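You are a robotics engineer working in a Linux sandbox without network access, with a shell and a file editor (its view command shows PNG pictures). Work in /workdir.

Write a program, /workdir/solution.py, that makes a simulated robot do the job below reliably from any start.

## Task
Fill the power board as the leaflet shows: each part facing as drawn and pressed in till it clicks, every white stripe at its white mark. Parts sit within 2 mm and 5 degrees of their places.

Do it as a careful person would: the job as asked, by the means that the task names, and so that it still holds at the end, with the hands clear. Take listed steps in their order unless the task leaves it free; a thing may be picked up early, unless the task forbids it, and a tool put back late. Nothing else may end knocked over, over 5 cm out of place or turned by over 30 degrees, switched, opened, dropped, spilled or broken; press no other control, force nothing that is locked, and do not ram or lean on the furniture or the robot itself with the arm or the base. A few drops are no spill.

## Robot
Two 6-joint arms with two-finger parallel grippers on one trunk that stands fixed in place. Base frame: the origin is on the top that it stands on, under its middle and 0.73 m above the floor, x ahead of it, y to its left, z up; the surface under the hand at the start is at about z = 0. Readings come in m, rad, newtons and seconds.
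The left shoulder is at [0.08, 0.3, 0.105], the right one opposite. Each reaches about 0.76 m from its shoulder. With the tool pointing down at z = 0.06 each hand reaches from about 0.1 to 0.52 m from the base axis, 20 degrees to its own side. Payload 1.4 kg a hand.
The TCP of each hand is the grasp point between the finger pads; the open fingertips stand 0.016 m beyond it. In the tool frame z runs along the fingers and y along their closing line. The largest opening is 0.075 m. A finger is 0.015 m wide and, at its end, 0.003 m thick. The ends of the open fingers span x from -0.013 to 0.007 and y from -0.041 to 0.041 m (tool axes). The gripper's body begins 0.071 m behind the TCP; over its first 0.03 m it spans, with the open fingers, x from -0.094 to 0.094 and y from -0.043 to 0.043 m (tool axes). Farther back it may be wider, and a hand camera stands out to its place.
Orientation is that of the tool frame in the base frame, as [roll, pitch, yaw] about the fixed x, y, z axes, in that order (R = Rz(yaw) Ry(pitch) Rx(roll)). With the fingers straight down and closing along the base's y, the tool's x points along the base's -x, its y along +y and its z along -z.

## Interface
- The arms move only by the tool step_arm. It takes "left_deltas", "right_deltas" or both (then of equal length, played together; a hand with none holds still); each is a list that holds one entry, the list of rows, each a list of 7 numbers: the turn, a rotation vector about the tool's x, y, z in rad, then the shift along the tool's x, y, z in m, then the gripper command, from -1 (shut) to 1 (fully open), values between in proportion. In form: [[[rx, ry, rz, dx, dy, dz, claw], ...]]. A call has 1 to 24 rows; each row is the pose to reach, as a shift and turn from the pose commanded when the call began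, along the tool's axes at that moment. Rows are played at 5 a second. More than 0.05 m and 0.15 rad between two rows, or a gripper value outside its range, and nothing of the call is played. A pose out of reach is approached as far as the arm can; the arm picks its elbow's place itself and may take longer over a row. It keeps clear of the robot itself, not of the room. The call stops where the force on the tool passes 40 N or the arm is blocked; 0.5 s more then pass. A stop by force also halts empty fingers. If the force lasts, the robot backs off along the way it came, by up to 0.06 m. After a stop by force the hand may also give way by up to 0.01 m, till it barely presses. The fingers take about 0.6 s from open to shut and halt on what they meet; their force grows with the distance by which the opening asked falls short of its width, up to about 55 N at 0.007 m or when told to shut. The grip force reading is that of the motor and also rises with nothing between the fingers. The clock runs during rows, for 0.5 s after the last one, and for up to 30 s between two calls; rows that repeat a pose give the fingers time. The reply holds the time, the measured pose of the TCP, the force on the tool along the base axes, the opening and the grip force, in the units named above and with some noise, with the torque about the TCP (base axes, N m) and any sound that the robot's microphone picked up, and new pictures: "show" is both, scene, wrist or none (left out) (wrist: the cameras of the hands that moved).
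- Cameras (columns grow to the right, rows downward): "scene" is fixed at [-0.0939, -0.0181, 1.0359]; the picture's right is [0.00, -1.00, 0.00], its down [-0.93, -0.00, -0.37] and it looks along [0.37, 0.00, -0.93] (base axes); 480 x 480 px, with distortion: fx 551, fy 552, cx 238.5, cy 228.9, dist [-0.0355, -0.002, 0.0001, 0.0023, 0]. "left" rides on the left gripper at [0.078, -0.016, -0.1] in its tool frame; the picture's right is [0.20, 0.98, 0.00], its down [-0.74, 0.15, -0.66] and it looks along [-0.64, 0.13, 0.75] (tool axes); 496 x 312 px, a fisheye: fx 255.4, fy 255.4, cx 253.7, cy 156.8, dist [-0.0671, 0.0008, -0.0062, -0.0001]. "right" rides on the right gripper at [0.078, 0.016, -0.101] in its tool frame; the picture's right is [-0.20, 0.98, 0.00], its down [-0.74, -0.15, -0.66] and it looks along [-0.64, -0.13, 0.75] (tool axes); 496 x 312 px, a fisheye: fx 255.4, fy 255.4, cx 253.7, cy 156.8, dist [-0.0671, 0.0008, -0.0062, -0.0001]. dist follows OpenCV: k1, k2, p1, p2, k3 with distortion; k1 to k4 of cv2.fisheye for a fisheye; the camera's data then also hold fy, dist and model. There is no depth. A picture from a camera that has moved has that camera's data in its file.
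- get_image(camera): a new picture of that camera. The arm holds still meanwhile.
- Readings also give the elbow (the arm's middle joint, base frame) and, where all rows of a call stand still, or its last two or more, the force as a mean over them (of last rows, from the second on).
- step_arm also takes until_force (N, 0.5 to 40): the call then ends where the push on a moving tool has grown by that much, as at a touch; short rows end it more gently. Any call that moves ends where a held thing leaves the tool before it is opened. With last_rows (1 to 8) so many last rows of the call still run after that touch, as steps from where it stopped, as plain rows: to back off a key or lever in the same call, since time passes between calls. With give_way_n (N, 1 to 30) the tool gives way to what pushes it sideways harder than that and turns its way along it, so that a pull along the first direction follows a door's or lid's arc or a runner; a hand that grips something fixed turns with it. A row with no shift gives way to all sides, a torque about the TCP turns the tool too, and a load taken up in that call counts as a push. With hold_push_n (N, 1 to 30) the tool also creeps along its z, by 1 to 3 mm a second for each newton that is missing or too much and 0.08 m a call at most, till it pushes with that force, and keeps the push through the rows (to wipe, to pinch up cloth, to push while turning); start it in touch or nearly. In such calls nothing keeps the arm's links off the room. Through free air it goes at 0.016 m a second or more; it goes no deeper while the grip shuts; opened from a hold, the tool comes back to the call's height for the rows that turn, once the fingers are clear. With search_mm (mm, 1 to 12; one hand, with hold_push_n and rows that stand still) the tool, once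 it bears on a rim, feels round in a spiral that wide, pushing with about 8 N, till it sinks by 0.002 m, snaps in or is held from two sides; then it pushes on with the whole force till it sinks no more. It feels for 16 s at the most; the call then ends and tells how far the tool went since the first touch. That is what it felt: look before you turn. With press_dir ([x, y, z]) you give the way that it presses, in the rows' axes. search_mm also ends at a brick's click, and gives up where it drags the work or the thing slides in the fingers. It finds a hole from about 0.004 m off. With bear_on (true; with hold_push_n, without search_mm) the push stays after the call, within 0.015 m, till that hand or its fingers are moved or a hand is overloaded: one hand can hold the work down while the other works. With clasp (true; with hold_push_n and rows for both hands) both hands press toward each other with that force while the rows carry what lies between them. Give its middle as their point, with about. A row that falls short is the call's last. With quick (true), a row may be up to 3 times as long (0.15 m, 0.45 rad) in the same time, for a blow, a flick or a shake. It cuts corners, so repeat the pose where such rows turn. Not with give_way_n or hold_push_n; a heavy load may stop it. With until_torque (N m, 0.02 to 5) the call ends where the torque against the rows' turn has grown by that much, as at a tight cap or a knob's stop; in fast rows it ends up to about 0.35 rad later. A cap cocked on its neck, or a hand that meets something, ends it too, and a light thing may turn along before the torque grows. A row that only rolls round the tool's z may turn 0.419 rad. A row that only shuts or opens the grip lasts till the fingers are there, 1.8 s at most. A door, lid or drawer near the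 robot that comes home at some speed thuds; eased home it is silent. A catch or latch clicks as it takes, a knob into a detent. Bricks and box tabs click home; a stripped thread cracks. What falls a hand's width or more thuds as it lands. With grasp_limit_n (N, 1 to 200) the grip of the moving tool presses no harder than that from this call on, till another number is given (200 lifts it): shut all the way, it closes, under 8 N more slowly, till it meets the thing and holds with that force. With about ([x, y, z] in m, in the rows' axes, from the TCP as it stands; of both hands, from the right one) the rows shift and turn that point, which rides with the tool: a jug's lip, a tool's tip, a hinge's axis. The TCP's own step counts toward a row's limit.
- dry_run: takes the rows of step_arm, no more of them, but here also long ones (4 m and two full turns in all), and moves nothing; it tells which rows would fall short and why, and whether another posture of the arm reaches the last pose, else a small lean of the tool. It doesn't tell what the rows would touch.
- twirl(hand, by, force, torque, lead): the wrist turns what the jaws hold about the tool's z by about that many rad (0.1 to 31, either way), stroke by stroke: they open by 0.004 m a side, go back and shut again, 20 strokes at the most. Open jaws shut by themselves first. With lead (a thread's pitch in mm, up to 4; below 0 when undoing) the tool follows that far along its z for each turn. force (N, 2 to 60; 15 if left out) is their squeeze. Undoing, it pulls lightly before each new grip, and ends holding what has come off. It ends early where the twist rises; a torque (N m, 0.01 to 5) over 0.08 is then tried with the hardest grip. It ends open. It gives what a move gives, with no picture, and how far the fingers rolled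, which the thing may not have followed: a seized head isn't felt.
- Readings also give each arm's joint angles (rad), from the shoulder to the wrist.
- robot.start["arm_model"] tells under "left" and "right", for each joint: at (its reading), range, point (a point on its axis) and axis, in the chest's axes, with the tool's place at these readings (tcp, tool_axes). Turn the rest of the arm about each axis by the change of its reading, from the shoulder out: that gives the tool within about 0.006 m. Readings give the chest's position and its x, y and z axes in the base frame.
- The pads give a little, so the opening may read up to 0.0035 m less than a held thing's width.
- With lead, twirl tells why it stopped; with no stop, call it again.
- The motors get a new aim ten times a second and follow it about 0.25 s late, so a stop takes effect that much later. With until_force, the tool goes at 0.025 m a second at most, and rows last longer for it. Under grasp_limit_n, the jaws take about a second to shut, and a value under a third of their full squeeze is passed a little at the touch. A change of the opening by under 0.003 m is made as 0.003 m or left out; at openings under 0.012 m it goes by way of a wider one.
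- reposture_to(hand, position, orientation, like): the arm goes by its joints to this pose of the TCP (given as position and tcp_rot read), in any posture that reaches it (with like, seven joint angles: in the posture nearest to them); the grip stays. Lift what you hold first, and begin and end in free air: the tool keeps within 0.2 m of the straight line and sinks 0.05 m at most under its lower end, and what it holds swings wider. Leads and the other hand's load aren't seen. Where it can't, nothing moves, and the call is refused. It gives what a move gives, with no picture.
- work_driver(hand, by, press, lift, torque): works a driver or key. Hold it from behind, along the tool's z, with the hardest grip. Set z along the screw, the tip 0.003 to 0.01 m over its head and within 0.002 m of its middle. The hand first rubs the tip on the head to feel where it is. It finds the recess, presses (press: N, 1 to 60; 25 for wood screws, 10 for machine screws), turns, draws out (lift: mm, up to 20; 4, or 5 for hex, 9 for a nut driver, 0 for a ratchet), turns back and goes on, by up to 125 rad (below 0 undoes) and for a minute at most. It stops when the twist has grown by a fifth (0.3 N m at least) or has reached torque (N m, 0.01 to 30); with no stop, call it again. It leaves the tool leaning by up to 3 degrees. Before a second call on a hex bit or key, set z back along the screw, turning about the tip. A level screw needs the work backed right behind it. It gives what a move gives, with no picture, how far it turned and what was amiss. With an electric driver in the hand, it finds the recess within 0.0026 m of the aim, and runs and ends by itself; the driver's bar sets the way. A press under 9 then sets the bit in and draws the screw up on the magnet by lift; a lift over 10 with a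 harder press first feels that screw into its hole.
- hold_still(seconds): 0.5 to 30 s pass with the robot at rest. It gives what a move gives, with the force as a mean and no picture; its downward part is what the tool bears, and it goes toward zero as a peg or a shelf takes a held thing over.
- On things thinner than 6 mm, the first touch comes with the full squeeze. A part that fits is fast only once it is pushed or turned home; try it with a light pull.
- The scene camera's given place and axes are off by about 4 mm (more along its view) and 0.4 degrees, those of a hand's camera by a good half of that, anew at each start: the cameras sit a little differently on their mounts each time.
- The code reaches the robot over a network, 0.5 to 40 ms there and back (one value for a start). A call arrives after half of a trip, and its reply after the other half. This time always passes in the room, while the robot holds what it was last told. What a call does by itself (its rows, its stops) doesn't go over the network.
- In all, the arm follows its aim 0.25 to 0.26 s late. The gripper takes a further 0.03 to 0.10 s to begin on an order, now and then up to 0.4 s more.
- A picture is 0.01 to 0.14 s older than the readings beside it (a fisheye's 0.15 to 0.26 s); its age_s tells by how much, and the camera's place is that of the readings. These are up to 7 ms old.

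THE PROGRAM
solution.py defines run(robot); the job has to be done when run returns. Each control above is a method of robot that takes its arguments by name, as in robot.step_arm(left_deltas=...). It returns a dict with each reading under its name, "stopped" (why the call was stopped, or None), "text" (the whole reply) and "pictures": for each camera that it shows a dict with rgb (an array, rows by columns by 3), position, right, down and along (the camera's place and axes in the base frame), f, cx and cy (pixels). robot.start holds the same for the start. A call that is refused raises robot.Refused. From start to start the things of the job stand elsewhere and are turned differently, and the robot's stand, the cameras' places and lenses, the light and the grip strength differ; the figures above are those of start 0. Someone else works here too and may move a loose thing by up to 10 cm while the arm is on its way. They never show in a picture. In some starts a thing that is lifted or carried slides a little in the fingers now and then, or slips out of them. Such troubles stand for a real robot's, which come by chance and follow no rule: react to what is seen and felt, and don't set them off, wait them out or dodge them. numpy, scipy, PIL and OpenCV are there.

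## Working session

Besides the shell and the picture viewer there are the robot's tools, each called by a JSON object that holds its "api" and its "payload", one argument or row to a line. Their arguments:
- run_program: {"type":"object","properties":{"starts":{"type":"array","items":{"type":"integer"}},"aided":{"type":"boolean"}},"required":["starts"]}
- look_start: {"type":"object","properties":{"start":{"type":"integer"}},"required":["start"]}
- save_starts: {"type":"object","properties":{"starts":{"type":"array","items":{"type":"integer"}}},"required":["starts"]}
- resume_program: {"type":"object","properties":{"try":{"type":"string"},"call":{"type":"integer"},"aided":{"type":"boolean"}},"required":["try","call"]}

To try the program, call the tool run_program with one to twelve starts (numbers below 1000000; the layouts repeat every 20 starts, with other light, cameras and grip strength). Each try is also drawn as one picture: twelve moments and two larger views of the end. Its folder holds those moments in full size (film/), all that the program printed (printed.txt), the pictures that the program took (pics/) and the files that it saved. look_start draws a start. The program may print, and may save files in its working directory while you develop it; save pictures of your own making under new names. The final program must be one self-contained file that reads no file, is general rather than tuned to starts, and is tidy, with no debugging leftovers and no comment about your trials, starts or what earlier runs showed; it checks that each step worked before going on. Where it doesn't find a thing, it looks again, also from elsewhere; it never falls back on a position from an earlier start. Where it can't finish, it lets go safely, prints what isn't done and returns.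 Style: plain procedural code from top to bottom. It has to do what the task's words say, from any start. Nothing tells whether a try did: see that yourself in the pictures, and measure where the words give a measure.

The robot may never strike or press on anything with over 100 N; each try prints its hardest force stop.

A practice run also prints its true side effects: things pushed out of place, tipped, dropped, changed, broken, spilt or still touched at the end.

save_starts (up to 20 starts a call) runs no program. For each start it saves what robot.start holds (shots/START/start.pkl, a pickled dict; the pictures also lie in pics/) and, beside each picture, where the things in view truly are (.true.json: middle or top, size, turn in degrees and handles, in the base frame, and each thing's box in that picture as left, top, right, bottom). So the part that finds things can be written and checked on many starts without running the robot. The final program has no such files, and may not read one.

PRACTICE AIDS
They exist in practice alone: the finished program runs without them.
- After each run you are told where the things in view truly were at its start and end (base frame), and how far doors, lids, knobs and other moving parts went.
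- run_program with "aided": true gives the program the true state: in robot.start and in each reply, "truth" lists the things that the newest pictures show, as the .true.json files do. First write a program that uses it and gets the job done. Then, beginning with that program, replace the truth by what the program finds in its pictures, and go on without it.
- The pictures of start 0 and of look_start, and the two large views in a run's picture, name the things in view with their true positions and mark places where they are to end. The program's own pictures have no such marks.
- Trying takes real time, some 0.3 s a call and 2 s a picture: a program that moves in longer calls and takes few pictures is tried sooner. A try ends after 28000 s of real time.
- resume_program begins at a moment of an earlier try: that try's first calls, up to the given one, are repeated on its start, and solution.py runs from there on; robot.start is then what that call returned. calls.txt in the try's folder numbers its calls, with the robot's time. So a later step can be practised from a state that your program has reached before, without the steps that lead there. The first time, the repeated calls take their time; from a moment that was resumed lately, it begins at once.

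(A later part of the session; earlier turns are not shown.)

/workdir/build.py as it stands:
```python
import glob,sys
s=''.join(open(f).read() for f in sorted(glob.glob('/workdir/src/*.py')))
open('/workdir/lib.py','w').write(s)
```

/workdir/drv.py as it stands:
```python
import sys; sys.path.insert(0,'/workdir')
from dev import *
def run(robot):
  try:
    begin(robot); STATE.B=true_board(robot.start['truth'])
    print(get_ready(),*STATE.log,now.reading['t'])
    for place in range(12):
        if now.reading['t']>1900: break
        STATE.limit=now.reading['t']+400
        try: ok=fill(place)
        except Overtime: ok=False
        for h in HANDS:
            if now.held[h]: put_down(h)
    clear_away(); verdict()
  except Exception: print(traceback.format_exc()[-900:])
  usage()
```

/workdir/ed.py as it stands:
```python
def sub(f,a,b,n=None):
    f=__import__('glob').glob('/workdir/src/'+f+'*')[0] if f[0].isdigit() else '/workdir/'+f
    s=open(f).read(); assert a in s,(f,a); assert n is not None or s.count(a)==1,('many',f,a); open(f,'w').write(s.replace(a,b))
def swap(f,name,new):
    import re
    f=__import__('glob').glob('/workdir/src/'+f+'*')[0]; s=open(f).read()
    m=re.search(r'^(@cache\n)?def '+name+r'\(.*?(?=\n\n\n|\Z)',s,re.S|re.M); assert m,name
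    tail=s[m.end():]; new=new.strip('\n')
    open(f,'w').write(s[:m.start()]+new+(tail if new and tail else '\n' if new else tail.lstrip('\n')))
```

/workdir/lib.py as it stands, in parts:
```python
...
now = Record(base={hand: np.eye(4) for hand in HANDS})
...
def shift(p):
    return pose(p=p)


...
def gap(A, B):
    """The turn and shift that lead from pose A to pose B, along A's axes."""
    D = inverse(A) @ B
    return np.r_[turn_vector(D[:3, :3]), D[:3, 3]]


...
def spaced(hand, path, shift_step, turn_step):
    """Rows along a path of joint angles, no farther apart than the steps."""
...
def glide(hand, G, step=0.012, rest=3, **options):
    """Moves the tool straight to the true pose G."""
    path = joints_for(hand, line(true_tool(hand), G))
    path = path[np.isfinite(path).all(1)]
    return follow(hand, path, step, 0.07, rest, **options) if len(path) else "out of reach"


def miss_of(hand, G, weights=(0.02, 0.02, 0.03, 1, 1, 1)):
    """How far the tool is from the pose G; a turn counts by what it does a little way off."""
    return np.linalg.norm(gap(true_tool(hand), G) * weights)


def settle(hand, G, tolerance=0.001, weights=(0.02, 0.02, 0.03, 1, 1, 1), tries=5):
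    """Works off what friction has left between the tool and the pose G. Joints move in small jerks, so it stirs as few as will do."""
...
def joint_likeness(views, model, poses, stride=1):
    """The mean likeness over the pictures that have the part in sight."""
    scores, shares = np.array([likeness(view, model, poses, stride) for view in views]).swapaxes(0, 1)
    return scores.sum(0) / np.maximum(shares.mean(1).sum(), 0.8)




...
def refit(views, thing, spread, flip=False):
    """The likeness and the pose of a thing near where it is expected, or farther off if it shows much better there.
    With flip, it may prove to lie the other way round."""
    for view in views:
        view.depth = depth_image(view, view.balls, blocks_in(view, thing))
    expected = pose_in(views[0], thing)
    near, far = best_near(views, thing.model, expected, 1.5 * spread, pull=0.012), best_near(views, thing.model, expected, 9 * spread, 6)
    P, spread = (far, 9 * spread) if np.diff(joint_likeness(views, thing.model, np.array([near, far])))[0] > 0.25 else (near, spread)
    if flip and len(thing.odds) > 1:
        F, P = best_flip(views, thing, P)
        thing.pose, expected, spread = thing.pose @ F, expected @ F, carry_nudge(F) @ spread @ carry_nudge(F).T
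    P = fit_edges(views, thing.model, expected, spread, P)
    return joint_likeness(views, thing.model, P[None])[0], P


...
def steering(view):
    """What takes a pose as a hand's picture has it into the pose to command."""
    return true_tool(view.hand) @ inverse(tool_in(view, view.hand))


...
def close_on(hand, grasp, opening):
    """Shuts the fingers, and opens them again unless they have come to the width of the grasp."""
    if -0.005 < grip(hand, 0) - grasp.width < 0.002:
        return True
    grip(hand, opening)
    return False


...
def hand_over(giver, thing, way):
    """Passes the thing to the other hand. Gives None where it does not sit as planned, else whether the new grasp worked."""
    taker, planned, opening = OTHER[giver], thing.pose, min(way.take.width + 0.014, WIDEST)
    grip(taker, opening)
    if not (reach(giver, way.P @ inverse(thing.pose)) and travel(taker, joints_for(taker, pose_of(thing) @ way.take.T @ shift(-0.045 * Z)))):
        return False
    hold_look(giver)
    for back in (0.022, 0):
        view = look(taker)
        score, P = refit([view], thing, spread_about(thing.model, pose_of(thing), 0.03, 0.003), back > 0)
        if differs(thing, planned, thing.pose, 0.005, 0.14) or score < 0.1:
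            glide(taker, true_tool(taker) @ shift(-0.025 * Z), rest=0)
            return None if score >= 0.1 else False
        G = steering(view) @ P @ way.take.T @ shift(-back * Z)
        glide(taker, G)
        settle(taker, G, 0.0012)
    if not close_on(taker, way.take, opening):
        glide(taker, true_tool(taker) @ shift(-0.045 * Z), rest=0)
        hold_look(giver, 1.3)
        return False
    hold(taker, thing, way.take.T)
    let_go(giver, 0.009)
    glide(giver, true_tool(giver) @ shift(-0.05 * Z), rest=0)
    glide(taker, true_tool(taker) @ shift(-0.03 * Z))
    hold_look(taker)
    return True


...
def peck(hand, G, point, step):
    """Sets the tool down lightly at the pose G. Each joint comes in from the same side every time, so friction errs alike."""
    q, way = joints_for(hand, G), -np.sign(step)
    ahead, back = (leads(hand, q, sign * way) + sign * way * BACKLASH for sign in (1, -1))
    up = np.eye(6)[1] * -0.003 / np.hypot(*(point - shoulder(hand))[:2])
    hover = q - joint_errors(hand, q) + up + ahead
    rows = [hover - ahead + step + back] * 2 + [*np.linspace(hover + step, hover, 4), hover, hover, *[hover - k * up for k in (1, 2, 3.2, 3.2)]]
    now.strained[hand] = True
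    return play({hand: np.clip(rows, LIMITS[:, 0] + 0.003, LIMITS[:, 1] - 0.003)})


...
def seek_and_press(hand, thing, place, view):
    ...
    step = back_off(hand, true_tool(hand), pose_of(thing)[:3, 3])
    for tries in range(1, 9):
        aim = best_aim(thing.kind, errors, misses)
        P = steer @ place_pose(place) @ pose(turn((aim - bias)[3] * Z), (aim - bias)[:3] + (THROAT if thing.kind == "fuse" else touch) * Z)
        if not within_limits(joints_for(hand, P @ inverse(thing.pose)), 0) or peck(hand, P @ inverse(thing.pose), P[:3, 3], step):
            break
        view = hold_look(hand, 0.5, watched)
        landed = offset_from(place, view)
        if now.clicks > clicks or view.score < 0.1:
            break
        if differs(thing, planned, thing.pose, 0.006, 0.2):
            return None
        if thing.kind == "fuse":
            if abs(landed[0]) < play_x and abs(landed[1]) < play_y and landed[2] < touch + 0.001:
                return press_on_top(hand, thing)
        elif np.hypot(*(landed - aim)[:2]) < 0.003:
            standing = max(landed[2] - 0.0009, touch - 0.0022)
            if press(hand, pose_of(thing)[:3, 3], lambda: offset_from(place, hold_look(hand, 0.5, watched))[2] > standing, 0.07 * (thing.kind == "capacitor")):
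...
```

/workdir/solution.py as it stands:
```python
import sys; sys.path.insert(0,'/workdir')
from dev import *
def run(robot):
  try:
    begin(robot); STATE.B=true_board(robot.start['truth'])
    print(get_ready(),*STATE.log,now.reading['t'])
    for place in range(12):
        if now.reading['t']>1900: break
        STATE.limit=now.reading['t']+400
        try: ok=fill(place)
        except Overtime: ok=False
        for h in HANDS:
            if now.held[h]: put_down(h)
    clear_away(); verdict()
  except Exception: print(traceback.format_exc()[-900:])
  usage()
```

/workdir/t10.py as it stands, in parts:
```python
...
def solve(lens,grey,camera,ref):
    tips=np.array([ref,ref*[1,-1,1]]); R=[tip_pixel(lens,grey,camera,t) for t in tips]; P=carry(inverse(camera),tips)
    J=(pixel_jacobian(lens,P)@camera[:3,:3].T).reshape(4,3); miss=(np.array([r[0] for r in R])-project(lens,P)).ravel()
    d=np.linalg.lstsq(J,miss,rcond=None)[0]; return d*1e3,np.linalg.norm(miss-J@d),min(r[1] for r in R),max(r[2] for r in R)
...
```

```bash
cd /workdir; for s in 62 63 11 13 14 75 17 19; do echo "== $s"; cat runs/022_start$s/printed.txt | cut -c1-260; done
```

```text
== 62
True S12+14 114.3
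0 fus E1.1 E1.1 Pr top 12N Ir1 86s 
1 fus Gl? lose-fus E0.0(28/1) S12+1 E1.1 Pl Dl? E0.8 Pl top 12N Il1 188s 
2 rel E0.9 E1.1 Pl Hl 12N Ir1 93s 
3 rel Pl Hl 12N Ir2 81s 
4 ter E1.0 Pr Hr 17N Il1 79s 
5 cho E1.1 Pr Hr 17N Il1 87s 
6 tra E1.0 Pr Hr 22N Il1 75s 
7 con E1.1 Pl Hl 7N Ir1 74s 
8 rec E0.9 Pl? Pr Hr? Hr 26N Il1 114s 
9 cap E1.4 E1.1 lose-cap E0.0(75/0) S12+1 E1.5 Pr? Pr Hr 17N Il2 209s 
10 cap Pl Hl 17N Ir1 88s 
11 cap Pl Hl Hr? blk 17N Ir2 116s 
VERDICT ALL OK
t1410 cpu210 mem461
== 63
True S12+14 107.8
0 fus E1.0 E0.9 Pl top 12N Il1 92s 
1 fus Gr? lose-fus E0.0(47/12) S12+1 E1.0 Pl! E1.0 Pr top 12N Ir2 182s 
2 rel E1.1 E1.2 Pl Hl 17N Ir2 100s 
3 rel Pl Hl 17N Ir1 69s 
4 ter E1.1 Pl Hl 12N Ir1 77s 
5 cho E1.1 Pr Hr Il!1 17N Il1 103s 
6 tra E1.2 Pr Hr 12N Il1 87s 
7 con E1.2 Pr Hr 12N Il2 92s 
8 rec E0.9 Pr Hr 17N Il1 77s 
9 cap E1.4 E1.3 E1.5 Pr Hr 17N Il2 125s 
10 cap Pl Hl 17N Ir2 85s 
11 cap Pl Hl 12N Ir1 79s 
VERDICT ALL OK
t1281 cpu182 mem473
== 11
True S12+14 113.9
0 fus E0.9 E1.0 Pr top 12N Ir2 91s 
1 fus Pr Dr? E0.9 Pl top 12N Il1 87s 
2 rel E1.1 E1.1(1/15) Pr Hr 17N Il1 86s 
3 rel Pl? Pl Hl! Hl! Hl! Dl? E1.0 Pr Hr 17N Il1 198s 
4 ter E1.1(1/21) Pl? Pr Hr Hl blk 17N Ir2 134s 
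5 cho E1.0 Pr Hr Il!1 17N Il1 112s 
6 tra E1.2 Pr Hr 17N Il1 83s 
7 con E1.0(1/12) Pl Hl 12N Ir1 83s 
8 rec E0.8 Pl Hl 17N Ir1 80s 
9 cap E1.2(6/0) E1.2 E1.2(3/7) Pr? Pl Hl Dr? E0.5(12/90) Pr? E0.8 Pr Hr Il? Il? Hl? Il? Il? Dl? E0.8 Pl Il? Il? Hl? Il? Hl? Dl? E1.1 Pl 418s FAILED
10 cap E0.8 Pl Il? 17N Il1 69s 
11 cap Pl Hl? Hl 22N Ir1 87s 
VERDICT 9cap:d45z0a0t0
t1659 cpu301 mem670
== 13
True S12+14 107.4
0 fus E1.0 E1.0 Pr top 12N Ir1 84s 
1 fus Pr top 12N Ir1 50s 
2 rel E1.1 E1.1 Pl Hl 17N Ir1 99s 
3 rel Pr Hr 17N Il1 73s 
4 ter E1.0 Pr Hr 12N Il2 91s 
5 cho E1.1 Pl Hl 12N Ir1 78s 
6 tra E1.1 Pr? E0.8 Pr? E1.0 Pr? E0.8 Pr? E1.0 Pr? E0.7 Gr? E0.7 Pr Hr 17N Il2 230s 
7 con E1.2 Pr Hr 7N Il1 75s 
8 rec E1.1 Pl Hl? Hl? Hl? Hl? Hl Ir? Dr? E0.6(4/90) Gr? E0.5(22/121) Pl! E0.7(3/180) Pr Hr Hl 17N Ir1 306s 
9 cap E1.4 E1.3 E1.3 Pr Hr 17N Il1 122s 
10 cap Pl? Pl Hl 17N Ir1 88s 
11 cap Pl? Pl Hl Hr blk 22Nt Il2 148s 
VERDICT ALL OK
t1558 cpu251 mem490
== 14
True S12+14 105.2
0 fus E1.0 E1.0 Pr top 26N Ir1 91s 
1 fus Pr top 22N Ir1 54s 
2 rel E1.0 E1.1 Pl Hl 17N Ir1 102s 
3 rel Pr Hr 17N Il1 72s 
4 ter E0.8 Pr Hr 12N Il3 95s 
5 cho E1.1 Pl Il!8 Il!8 blk Il!8 Dl? E0.8(8/111) Pr! E0.8(4/132) Pl? Pl Hl Ir!2 Ir!8 Ir!8 422s FAILED
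6 tra E1.0 Pr Hr Il!8 Il!8 Il!8 Dl? E1.0 Pr blk blk blk blk blk blk blk blk blk blk blk Ir!8 437s FAILED
7 con E1.3 Pr Hr blk 7N Il4 110s 
8 rec E0.9 Pr Hr Hl 17N Ir4 154s 
9 cap E1.4 lose-cap E0.0(48/6) E1.3 S12+0-cap Pl Hl blk blk blk blk blk Ir!8 blk Ir!8 Ir!8 434s FAILED
VERDICT 5cho:d210z-26a-79t95 6tra:d163z-15a-20t0 9cap:d248z-25a175t90 10cap:d242z-25a175t90 11cap:d245z-25a175t90
t2122 cpu241 mem473
== 75
True S12+13(ter13/2)-fus S10+1 213.2
0 fus E0.6 lose-fus E0.0(11/4) S12+1 E0.5(12/2) Pl? lose-fus E0.0(12/2) S12+1 lose-fus E0.0 S4+1(fus152/57) lose-fus E0.0(152/57) S12+1 E0.5(9/14) Pl? Pl Il!1 top 12N Il2 371s 
1 fus Pl? lose-fus E0.0 S12+1 E0.5(6/1) Pl top 12N Il1 135s 
2 rel E1.0(1/7) E1.0 Pl Hl blk 22N blk Ir2 103s 
3 rel Pl Hl Ir? Hr? Ir? Ir? Hr? Dr? E0.9(11/2) Pl? E1.1(7/3) Pl 17N Il1 182s 
4 ter E0.9(5/179) Pl Hl! Hl! Hl! Dl? E1.0 Pr Hr blk blk 17N Il6 249s 
5 cho E1.1 Pl Hl Ir? blk Ir!3 Ir!1 Dr? E0.9(3/31) Pr? Pr Hr 17N Il1 199s 
6 tra E1.1 Pr? E1.1 Pr? Pr Hr 17N Il1 105s 
7 con E1.1 Pl Hl blk blk Ir!3 blk blk blk Ir?8 blk blk blk Ir!8 Dr? E0.5(7/1) Pr 406s FAILED
VERDICT 7con:d208z-38a-66t90 8rec:d227z-25a105t90 9cap:d94z-25a172t90 10cap:d77z-25a172t90 11cap:d83z-25a172t90
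t1975 cpu216 mem476
== 17
True S12+14 100.9
0 fus E0.9 E1.0 Pr top 12N Ir2 90s 
1 fus Pr top 12N Ir1 46s 
2 rel E0.9 E0.8 Pl Hl 17N Ir2 94s 
3 rel Pl Hl 17N Ir1 79s 
4 ter E1.1 Pr Hr Hl Hr blk Il!1 Hl Hr Dl? E0.9(6/17) Pl? Pl Hl 12N Ir1 266s 
5 cho E1.1 Pl Hl 12N Ir3 110s 
6 tra E1.2 Pr Hr 12N Il1 84s 
7 con E1.3 Pr Hr Il? Il!8 Il!8 Dl? E1.3(2/180) Gr? E1.1(1/180) Gr? E1.4(0/178) Gr? E1.2(1/180) Gr? lose-con S4+1 E1.4(1/180) Gr? 424s FAILED
8 rec E0.9(6/178) Pr? Pr Hr Hl 17N Ir1 111s 
9 cap E1.2 E1.4(6/0) E1.3 Pl? Pl Hl 17N Ir1 122s 
10 cap Pl Hl? Hl blk 17N Ir3 126s 
11 cap Pl Hl 17N Ir1 90s 
VERDICT 7con:d281z-38a5t90
t1751 cpu255 mem466
== 19
True S12+14 107.7
0 fus E1.1 E0.9 Pl top 12N Il1 90s 
1 fus Pl top 12N Il1 47s 
2 rel E1.1 E1.2 Pr Hr 17N Il1 94s 
3 rel Pl Hl 17N Ir1 75s 
4 ter E1.0 Pr Hr 17N Il1 84s 
5 cho E1.0(2/9) Pl Hl 17N Ir2 88s 
6 tra E1.1 Pr Hr 17N Il1 84s 
7 con E1.2 Pl Hl 12N Ir1 78s 
8 rec E0.8 Pr Hr 17N Il1 76s 
9 cap E1.3 E1.4 E1.3 Pr? Pr Hr! Hr 17N Il2 171s 
10 cap Pl Hl 17N Ir2 93s 
11 cap Pl Hl blk 12N Ir2 100s 
VERDICT ALL OK
t1194 cpu175 mem452
```

```bash
cd /workdir; cat > /tmp/e1.py <<'E'
from ed import *
sub('45','''    P, spread = (far, 9 * spread) if np.diff(joint_likeness(views, thing.model, np.array([near, far])))[0] > 0.25 else (near, spread)
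''','''    surprise = np.sqrt(gap(expected, far) @ np.linalg.solve(spread, gap(expected, far)))
    P, spread = (far, 9 * spread) if np.diff(joint_likeness(views, thing.model, np.array([near, far])))[0] > 0.12 + 0.035 * surprise else (near, spread)
''')
sub('60','''    rows = [hover - ahead + step + back] * 2 + [*np.linspace(hover + step, hover, 4), hover, hover, *[hover - k * up for k in (1, 2, 3.2, 3.2)]]
''','''    first = hover - ahead + step + back
    rows = [*np.linspace(now.aim[hand], first, int(abs(first - now.aim[hand]).sum() / 0.3) * 4 + 2)[1:], first,
            *np.linspace(hover + step, hover, 4), hover, hover, *[hover - k * up for k in (1, 2, 3.2, 3.2)]]
''')
E
grep -n "row 1 steps" -B6 runs/022_start*/trace.txt | cut -c1-220 | head -40
```

```text
runs/022_start11/trace.txt-738-    788.5 follow/travel   r p[268.0,112.4,120.9] e[7,11,-14,-17,15,-15] f[0.5,-4.8,0.2] w41.8
runs/022_start11/trace.txt-739- watch True [-102,-87,161] angle 54.9 cpu1.5
runs/022_start11/trace.txt-740-  view#138 left m32 hold_look/insert
runs/022_start11/trace.txt-741-  view#139 right m12 hold_look/insert
runs/022_start11/trace.txt-742-  fit#99 choke s0.91 t[3.3,-0.5,1.4] d[-0.4,-0.4,-0.7]  true[0,0,-2]y-91t7
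runs/022_start11/trace.txt-743- aim [-0.0,-0.0,-0.0,0.2]
runs/022_start11/trace.txt:744:    788.5 peck/seek_and_press row 1 steps farther than a row can; nothing moved  l p[347.6,107.3,76.8] e[5,16,10,-9,10,-11] f[0.2,1.4,0.6] w11.6
--
runs/022_start14/trace.txt-818-    822.2 peck/seek_and_press  ['stops so far: 1'] r p[345.1,-101.0,92.9] e[-10,72,26,-65,-38,-14] f[-5.2,-2.1,12.8] w12.1
runs/022_start14/trace.txt-819-  view#156 right m5 hold_look/seek_and_press
runs/022_start14/trace.txt-820-  fit#109 choke s0.89 t[-0.3,-0.6,-0.1] d[-0.1,-0.0,0.0]  true[0,-1,2]y91t7
runs/022_start14/trace.txt-821- landed [-1.6,-7.3,31.0,3.5] tilt [-19,-24]
runs/022_start14/trace.txt-822-    823.6 follow/glide  ['stops so far: 1'] r p[345.5,-101.3,93.7] e[-8,50,3,-7,-38,-13] f[-3.7,-2.1,6.1] w12.1
runs/022_start14/trace.txt-823- aim [0.0,-0.0,-0.0,0.0]
runs/022_start14/trace.txt:824:    823.6 peck/seek_and_press row 1 steps farther than a row can; nothing moved ['stops so far: 1'] r p[345.5,-101.3,93.7] e[-8,50,3,-7,-38,-13] f[-3.7,-2.1,6.1] w12.1
--
runs/022_start63/trace.txt-628-    697.7 follow/travel   r p[256.3,36.9,73.9] e[-6,19,-14,-16,19,-10] f[-1.5,-4.6,-1.0] w41.7
runs/022_start63/trace.txt-629- watch True [-110,-122,142] angle 69.9 cpu1.7
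runs/022_start63/trace.txt-630-  view#131 left m33 hold_look/insert
runs/022_start63/trace.txt-631-  view#132 right m20 hold_look/insert
runs/022_start63/trace.txt-632-  fit#77 choke s1.05 t[6.3,-1.7,0.2] d[-0.2,0.4,2.6]  true[0,1,-1]y-89t6
runs/022_start63/trace.txt-633- aim [-0.0,0.0,0.0,0.0]
runs/022_start63/trace.txt:634:    697.7 peck/seek_and_press row 1 steps farther than a row can; nothing moved  l p[347.7,108.9,70.8] e[6,24,-1,1,14,6] f[0.8,0.4,1.3] w11.9
--
runs/022_start75/trace.txt-1116-    1328.6 push/press  ['stops so far: 3,the hardest at 40 N'] r p[338.0,98.5,36.0] e[2,160,98,63,14,1] f[-0.7,-1.8,27.5] w12.1
runs/022_start75/trace.txt-1117-    1330.0 push/press stopped in row 4 (right hand): the arm was blocked; the commanded pose is now the measured one ['stops so far: 4,the hardest at 40 N','stopped in row 4 (right hand): 
runs/022_start75/trace.txt-1118-    1331.4 push/press  ['stops so far: 4,the hardest at 40 N'] r p[341.1,101.0,46.7] e[0,-5,-4,0,-1,-1] f[-2.3,-3.7,1.2] w12.1
runs/022_start75/trace.txt-1119-    1332.5 follow/glide  ['stops so far: 4,the hardest at 40 N'] r p[339.1,98.1,48.4] e[0,-6,-24,4,-1,-1] f[-4.7,-6.4,-2.9] w12.1
runs/022_start75/trace.txt-1120-    1334.1 follow/glide  ['stops so far: 4,the hardest at 40 N'] r p[338.7,97.9,47.6] e[0,-3,-14,12,0,0] f[-5.1,-7.5,-1.4] w12.1
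runs/022_start75/trace.txt-1121- aim [0.1,0.0,-0.6,0.6]
runs/022_start75/trace.txt:1122:    1334.9 peck/seek_and_press row 1 steps farther than a row can; nothing moved ['stops so far: 4,the hardest at 40 N'] r p[340.0,97.4,48.9] e[1,0,2,-1,-1,-1] f[0.5,1.0,0.7] w12.1
--
runs/022_start75/trace.txt-1133-    1349.7 follow/travel  ['stops so far: 4,the hardest at 40 N'] l p[446.6,179.6,91.6] e[2,19,-14,18,-19,2] f[-3.9,-2.3,-0.5] w41.8
runs/022_start75/trace.txt-1134- watch True [109,91,173] angle 83.0 cpu1.3
runs/022_start75/trace.txt-1135-  view#245 right m0 hold_look/insert
runs/022_start75/trace.txt-1136-  view#246 left m30 hold_look/insert
runs/022_start75/trace.txt-1137-  fit#122 choke s0.64 t[-3.8,0.7,1.8] d[1.9,-1.4,1.4]  true[3,3,4]y90t3
runs/022_start75/trace.txt-1138- aim [0.0,0.0,-0.0,-0.1]
runs/022_start75/trace.txt:1139:    1349.7 peck/seek_and_press row 1 steps farther than a row can; nothing moved ['stops so far: 4,the hardest at 40 N'] r p[344.8,103.2,61.4] e[5,22,3,-8,6,10] f[-0.5,-0.7,0.9] w12.1
--
```

```bash
cd /workdir; cat > /tmp/e1.py <<'E'
from ed import *
sub('45','''    P, spread = (far, 9 * spread) if np.diff(joint_likeness(views, thing.model, np.array([near, far])))[0] > 0.25 else (near, spread)
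''','''    surprise = np.sqrt(gap(expected, far) @ np.linalg.solve(spread, gap(expected, far)))
    P, spread = (far, 9 * spread) if np.diff(joint_likeness(views, thing.model, np.array([near, far])))[0] > 0.12 + 0.035 * surprise else (near, spread)
''')
sub('60','''    rows = [hover - ahead + step + back] * 2 + [*np.linspace(hover + step, hover, 4), hover, hover, *[hover - k * up for k in (1, 2, 3.2, 3.2)]]
''','''    first = hover - ahead + step + back
    rows = [*spaced(hand, np.array([now.aim[hand], first]), 0.03, 0.1), first, *np.linspace(hover + step, hover, 4), hover, hover,
            *[hover - k * up for k in (1, 2, 3.2, 3.2)]]
''')
sub('60','''        if now.clicks > clicks or view.score < 0.1:
''','''        if now.clicks > clicks or view.score < 0.1 or landed[2] > touch + 0.012:
''')
sub('60','''        G = steering(view) @ P @ way.take.T @ shift(-back * Z)
        glide(taker, G)
        settle(taker, G, 0.0012)
    if not close_on(taker, way.take, opening):
''','''        G = steering(view) @ P @ way.take.T @ shift(-back * Z)
        arrived = not glide(taker, G) and miss_of(taker, G) < 0.008
        if not arrived:
            break
        settle(taker, G, 0.0012)
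    if not (arrived and close_on(taker, way.take, opening)):
''')
E
PYTHONPATH=. python /tmp/e1.py; python build.py; grep -h "settle" runs/022_start*/trace.txt | grep -- '->' | python -c "
import sys,re,numpy as np
v=[]
for l in sys.stdin:
    a=re.findall(r'\[(.*?)\]',l); g=np.r_[np.radians(eval(a[0]))*[20,20,30],eval(a[1])]; v.append(np.linalg.norm(g))
v=np.array(v); print(len(v),np.percentile(v,[50,90,97,99]),np.sort(v)[-12:].round(1))"; cat /tmp/smoke.py; cat src/47_finding.py
```

```text
441 [ 1.25940158  2.35382967  4.4608967  10.35306464] [ 4.8  4.9  5.1  5.8  6.3  8.   8.4 11.7 13.6 15.  21.6 22.1]
import sys,os,time
sys.path.insert(0,'/workdir')
import fake
os.makedirs('/tmp/x_start'+sys.argv[1],exist_ok=True); os.chdir('/tmp/x_start'+sys.argv[1]); os.system('rm -f *.pkl'); import solution; import lib,dev
from dev import *
old=lib.refit; lib.refit=lambda v,t,s,f=False: (1,[old(v,t,s,False),pose_in(v[0],t)][1])
oldf=lib.find_things
def ff(views):
    oldf(views); now.things=true_things(r.start['truth'])
lib.find_things=ff
oldl=lib.locate
lib.locate=lambda v,k,s,e=(): (1,e[0]) if len(e) and oldl(v,k,s,e) else oldl(v,k,s,e)
lib.learn_arm=lambda h:True
r=fake.Robot(int(sys.argv[1])%20); t=time.time(); solution.run(r); print('sim',r.r['t'],'cpu',time.time()-t)


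# ---------------------------------------------------------------- finding the things

# What gives each thing away: its paints, their height over the ground (mm), and how much fine pattern counts. The most striking come first.
CUES = {"pink pad": (["pink"], 12, 0), "grey pad": (["slate"], 12, 0), "relay": (["blue"], 11, 0), "terminal block": (["orange"], 11, 0),
        "control card": (["red"], 10, 0), "choke": (["winding"], 11, 0.5), "capacitor": (["navy"], 22, 0),
        "transformer": (["yellow", "black"], 22, 0), "rectifier": (["metal"], 18, 1), "fuse": (["cream"], 7, 1)}

# While things are missing, the arms keep this high over the whole bench.
UNSEEN = block(np.eye(4), (50, -700, 0), (600, 700, 55))


def on_ground(spots):
    """The spots, set on the bench or on the pad or board that is there."""
    tops = [(board_pose(), (0.079, 0.121), BOARD_TOP)] + [(pose_of(t), t.model.high[:2], 0.012) for t in now.things if t.kind not in GRIPS]
    return np.c_[spots[:, :2], np.max([top * (abs(carry(inverse(P), spots)[:, :2]) < half).all(1) for P, half, top in tops], 0)]


def sharpness(view, spots):
    """The pixels of the spots, and how well the picture shows each."""
    points = carry(inverse(view.camera), spots)
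    pixels, seen = in_sight(view, points)
    return pixels, seen * np.minimum(0.25 / np.linalg.norm(points, axis=1), 1.3) ** 2


def hemmed_in(points):
    """From 0 to 1, how hard the points lie against a fixture, whose edges can look like a part."""
    return np.clip((0.007 - block_distances(np.insert(points + 0.003 * Z, 3, 0, -1), fixed_blocks()[1:])) / 0.004, 0, 1)


def hints(views, kind):
    """The spots at which the pictures agree most on a patch of this thing's paints, the likeliest first."""
    step, (paints, height, pattern), size = 0.004, CUES[kind], model_of(kind).size
    xs, ys = np.arange(0.02, 0.66, step), now.errors[1] + np.arange(-0.46, 0.46, step)
    spots = on_ground(np.stack(grid(xs, ys, [0]), -1)) * [1, 1, kind in GRIPS]
    sums = np.zeros((2, len(spots)))
    for view in views:
        pixels, weight = sharpness(view, spots + height * MM * Z)
        sums += [weight * sample(np.max([paint_fit(view, paint) for paint in paints], 0) + pattern * view.busy, pixels), weight]
    radii = np.array([0.17, 0.45] if kind in GRIPS else [0.25, 0.9]) * size / step
    near, far = ((total - 0.1) / (weight + 0.1) for total, weight in (ndimage.gaussian_filter(sums.reshape(2, len(xs), -1), (0, r, r)) for r in radii))
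    worth = (near - 0.5 * far).ravel() - 9 * (block_distances(np.c_[spots + height * MM * Z, np.zeros(len(spots))], all_blocks()) < -0.001)
    tops = np.flatnonzero((worth == ndimage.maximum_filter(worth.reshape(len(xs), -1), int(0.5 * size / step) + 1).ravel()) & (worth > 0))
    tops = tops[hemmed_in(spots[tops] + height * MM * Z) < 1] if len(tops) else tops
    return spots[tops[np.argsort(-worth[tops])]]


def resting_turns(kind):
    """The ways in which a thing can lie."""
    if kind == "fuse" or kind not in GRIPS:
        return np.eye(3)[None]
    if kind == "capacitor":
        return np.concatenate([turns(0, np.pi / 2) @ turns(2, np.arange(8) * np.pi / 4), turns(0, np.array([0, np.pi]))])
    tips = {"transformer": (-139, 139, -92, 92), "choke": (-95, 95)}.get(kind, (-90, 90))
    return np.concatenate([turns(1, np.radians([*tips, 0, 180])), turns(0, np.radians([90, -90]))])


def resting_poses(kind, spots):
    """A thing's poses for every rest and heading, with its middle over each of the spots."""
    model, rests = model_of(kind), resting_turns(kind)
    r, heading, s = grid(np.arange(len(rests)), np.arange(12 if len(rests) == 1 else 24) * np.pi / 12, np.arange(len(spots)))
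    body = model.corners[model.corners[:, 2] >= 0] - model.middle
    R = turns(2, heading) @ rests[r]
    return pose(R, spots[s] - R @ model.middle - (rests[:, 2] @ body.T).min(1)[r, None] * Z)


def usual_rest(kind, P):
    """A little more likeness for poses in which a thing lies on its broad side."""
    return 0.07 * (abs(P[..., 2, 2]) < 0.5 if kind == "capacitor" else abs(P[..., 2, 0]) > 0.55)


def sunken(model, P):
    """By how much more than 3 mm a thing at each of the poses would reach into the bench."""
    return np.maximum(-0.003 - carry(P, model.corners[model.corners[:, 2] >= 0])[..., 2].min(-1), 0)


def locate(views, kind, spot, earlier=()):
    """The likeness and the pose of a thing that lies near the spot, flat or leaning on something."""
    model, found = model_of(kind), []
    step = max(0.12 * model.size, 0.005) if kind in GRIPS else 0.015
    steps = np.arange(-2, 3) * step if kind not in GRIPS or kind == "control card" else np.arange(-1, 2) * step
    poses = resting_poses(kind, spot + np.stack(grid(steps, steps, [0]), -1))
    scores = np.concatenate([joint_likeness(views, model, some, 4) for some in np.array_split(poses, len(poses) // 1000 + 1)]) + usual_rest(kind, poses)
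    starts = list(earlier)
    for _ in range(5):
        starts.append(poses[scores.argmax()])
        scores[np.einsum("nij,ij->n", poses[:, :3, :3], starts[-1][:3, :3]) > 2.7] -= 0.3
    for P in starts:
        P = best_near(views, model, P, spread_about(model, P, (0.003, 0.003, 0.12), (0.6 * step, 0.6 * step, 0.001)), 4, 80)
        found.append((joint_likeness(views, model, P[None])[0] + usual_rest(kind, P), P))
    for _, P in sorted(found, key=lambda pair: -pair[0])[:3 * (kind in GRIPS)]:
        P = best_near(views, model, P, spread_about(model, P, (0.15, 0.15, 0.08), 0.003), 5, 100)
        found.append((joint_likeness(views, model, P[None])[0] + usual_rest(kind, P) - 0.05 - 40 * sunken(model, P), P))
    return max(((score - 0.3 * hemmed_in(carry(P, model.middle[None]))[0], P) for score, P in found), key=lambda pair: pair[0])


def best_views(views, kind, spot):
    """The few pictures that show the most of a thing at the spot."""
    around = spot + CUES[kind][1] * MM * Z + np.stack(grid((-1, 0, 1), (-1, 0, 1), [0]), -1) * 0.25 * model_of(kind).size
    worth = np.array([sharpness(view, around)[1].mean() for view in views])
    return [views[k] for k in np.argsort(-worth)[:4] if worth[k] >= 0.25 * worth.max()]


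def missing(kind):
    return max(sum(name == kind for name, _ in PLACES), 1) - sum(thing.kind == kind for thing in now.things)


def settle_on(thing, views, P):
    """Gives a loose thing the pose P, or that flip of it which its markings speak for. Parts mostly lie front down."""
    poses = P @ flips_of(thing.kind)
    thing.odds = 2.0 * (poses[:, 2, 0] > 0.3) * (thing.kind != "capacitor") - 2000 * sunken(thing.model, poses)
    thing.pose = inverse(board_pose()) @ best_flip(views, thing, P)[1]


def refute(thing):
    """Notes that what was taken for a thing has not proved to be one."""
    now.phantoms.append((thing.kind, middle_of(thing)))
    lose(thing)


def times_refuted(kind, spot):
    return sum(name == kind and np.linalg.norm((where - spot)[:2]) < 0.025 for name, where in now.phantoms)


def find_things(views):
    """Adds to the known things those that are missing and show in the pictures."""
    for view in views:
        view.depth = depth_image(view, view.balls, fixed_blocks()[1:] + blocks_in(view))
    for kind in filter(missing, CUES):
        found = []
        for rank, spot in enumerate(hints(views, kind)[:missing(kind) + (6 if kind == "fuse" else 1 + bool(now.phantoms))]):
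            seen = best_views(views, kind, spot)
            score, P = locate(seen, kind, spot)
            found.append((score - 0.03 * max(rank + 1 - missing(kind), 0), P, seen, times_refuted(kind, spot)))
        for score, P, seen, _ in sorted(found, key=lambda candidate: 0.2 * candidate[3] - candidate[0]):
            thing, taken = new_thing(kind, P), [b for other in now.things if other.kind in GRIPS for b in thing_blocks(other, pose_of(other))]
            if missing(kind) and score > 0.35 and block_distances(np.r_[middle_of(thing), 0.003][None], taken)[0] > 0:
                settle_on(thing, seen, P)
                now.things.append(thing)
                for view in views:
                    view.depth = np.minimum(view.depth, depth_image(view, view.balls[:0], thing_blocks(thing, pose_of(thing))))
        for view in views:
            view.fits.clear()


def search(most, around=(), wide=0.37):
    """Takes that many pictures of the bench, chiefly round the given points, and finds the missing things in them."""
    now.unseen, spots = [UNSEEN], bench_spots(wide)
    needs = sum(np.exp(-((spots - point) ** 2).sum(1) / 0.1 ** 2) for point in around) if len(around) else np.ones(len(spots))
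    for hand in HANDS:
        park(hand)
    views = [look("scene"), *sweep(spots, needs, most)]
    now.unseen = []
    find_things(views)


def examine(thing):
    """Looks at a loose thing from two sides and fits it anew, or notes that it is not there."""
    spot, earlier, views, score = middle_of(thing), [], [], 0
    for hand in [HANDS[int(spot[1] < 0)]] * 4 + [HANDS[int(spot[1] >= 0)]] * 2:
        G = vantage(hand, spot[None], np.ones(1), earlier, 0.14)[0] if len(views) < 2 else None
        if G is not None and reach(hand, G):
            earlier.append(true_joints(hand))
            view = look(hand)
            view.depth = depth_image(view, view.balls, fixed_blocks()[1:] + blocks_in(view, thing))
            views += [view] * int(likeness(view, thing.model, pose_of(thing)[None])[1][0] > 0.6)
    if views:
        score, P = locate(views, thing.kind, on_ground(spot[None])[0], [pose_of(thing)])
    if score > max(0.45 - 0.05 * times_refuted(thing.kind, spot), 0.3):
        thing.clearness = score
        settle_on(thing, views, P)
    else:
        refute(thing)
```

```bash
cd /workdir; cmp solution.py drv.py; (OMP_NUM_THREADS=1 timeout 500 python /tmp/smoke.py 4 2>&1 | tail -18 | cut -c1-200)
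```

```text
True S12+13-gre S10+13-gre 106.89999999999998
0 fus E1.0 E1.0 Pl top 0N Il1 59s 
1 fus Pr top Ir!2 E1.0(119/77) E1.0(119/77) E1.0(119/77) E1.0(119/77) lose-fus S4+13-gre E1.0 E1.0 Pl top 7N Il1 152s 
2 rel E1.0(5/179) E1.0 Pl Hl 0N Ir1 72s 
3 rel Pl Hl 7N Ir2 68s 
4 ter E1.0 Pl Hl 0N Ir1 65s 
5 cho E1.0(9/179) Pl Hl 7N Ir2 68s 
6 tra E1.0 Pr Hr 12N Il1 61s 
7 con E1.0 Pl Hl 0N Ir1 64s 
8 rec E1.0 Pr Hr 0N Il1 64s 
9 cap E1.0 E1.0 E1.0 Pr Hr 0N Il1 84s 
10 cap Pl Hl 7N Ir2 65s 
11 cap Pl Hl! Hl 0N Ir1 63s 
VERDICT 0fus:d137z-24a-77t0 1fus:d117z-24a-77t0 2rel:d114z-12a171t14 3rel:d139z-12a171t14 4ter:d145z-20a-94t90 5cho:d180z-20a-61t99 6tra:d415z-15a152t139 7con:d147z-38a-149t90 8rec:d242z-22a-36t90 9ca
t997 cpu91 mem445
sim 996.8999999999997 cpu 89.83978986740112
```

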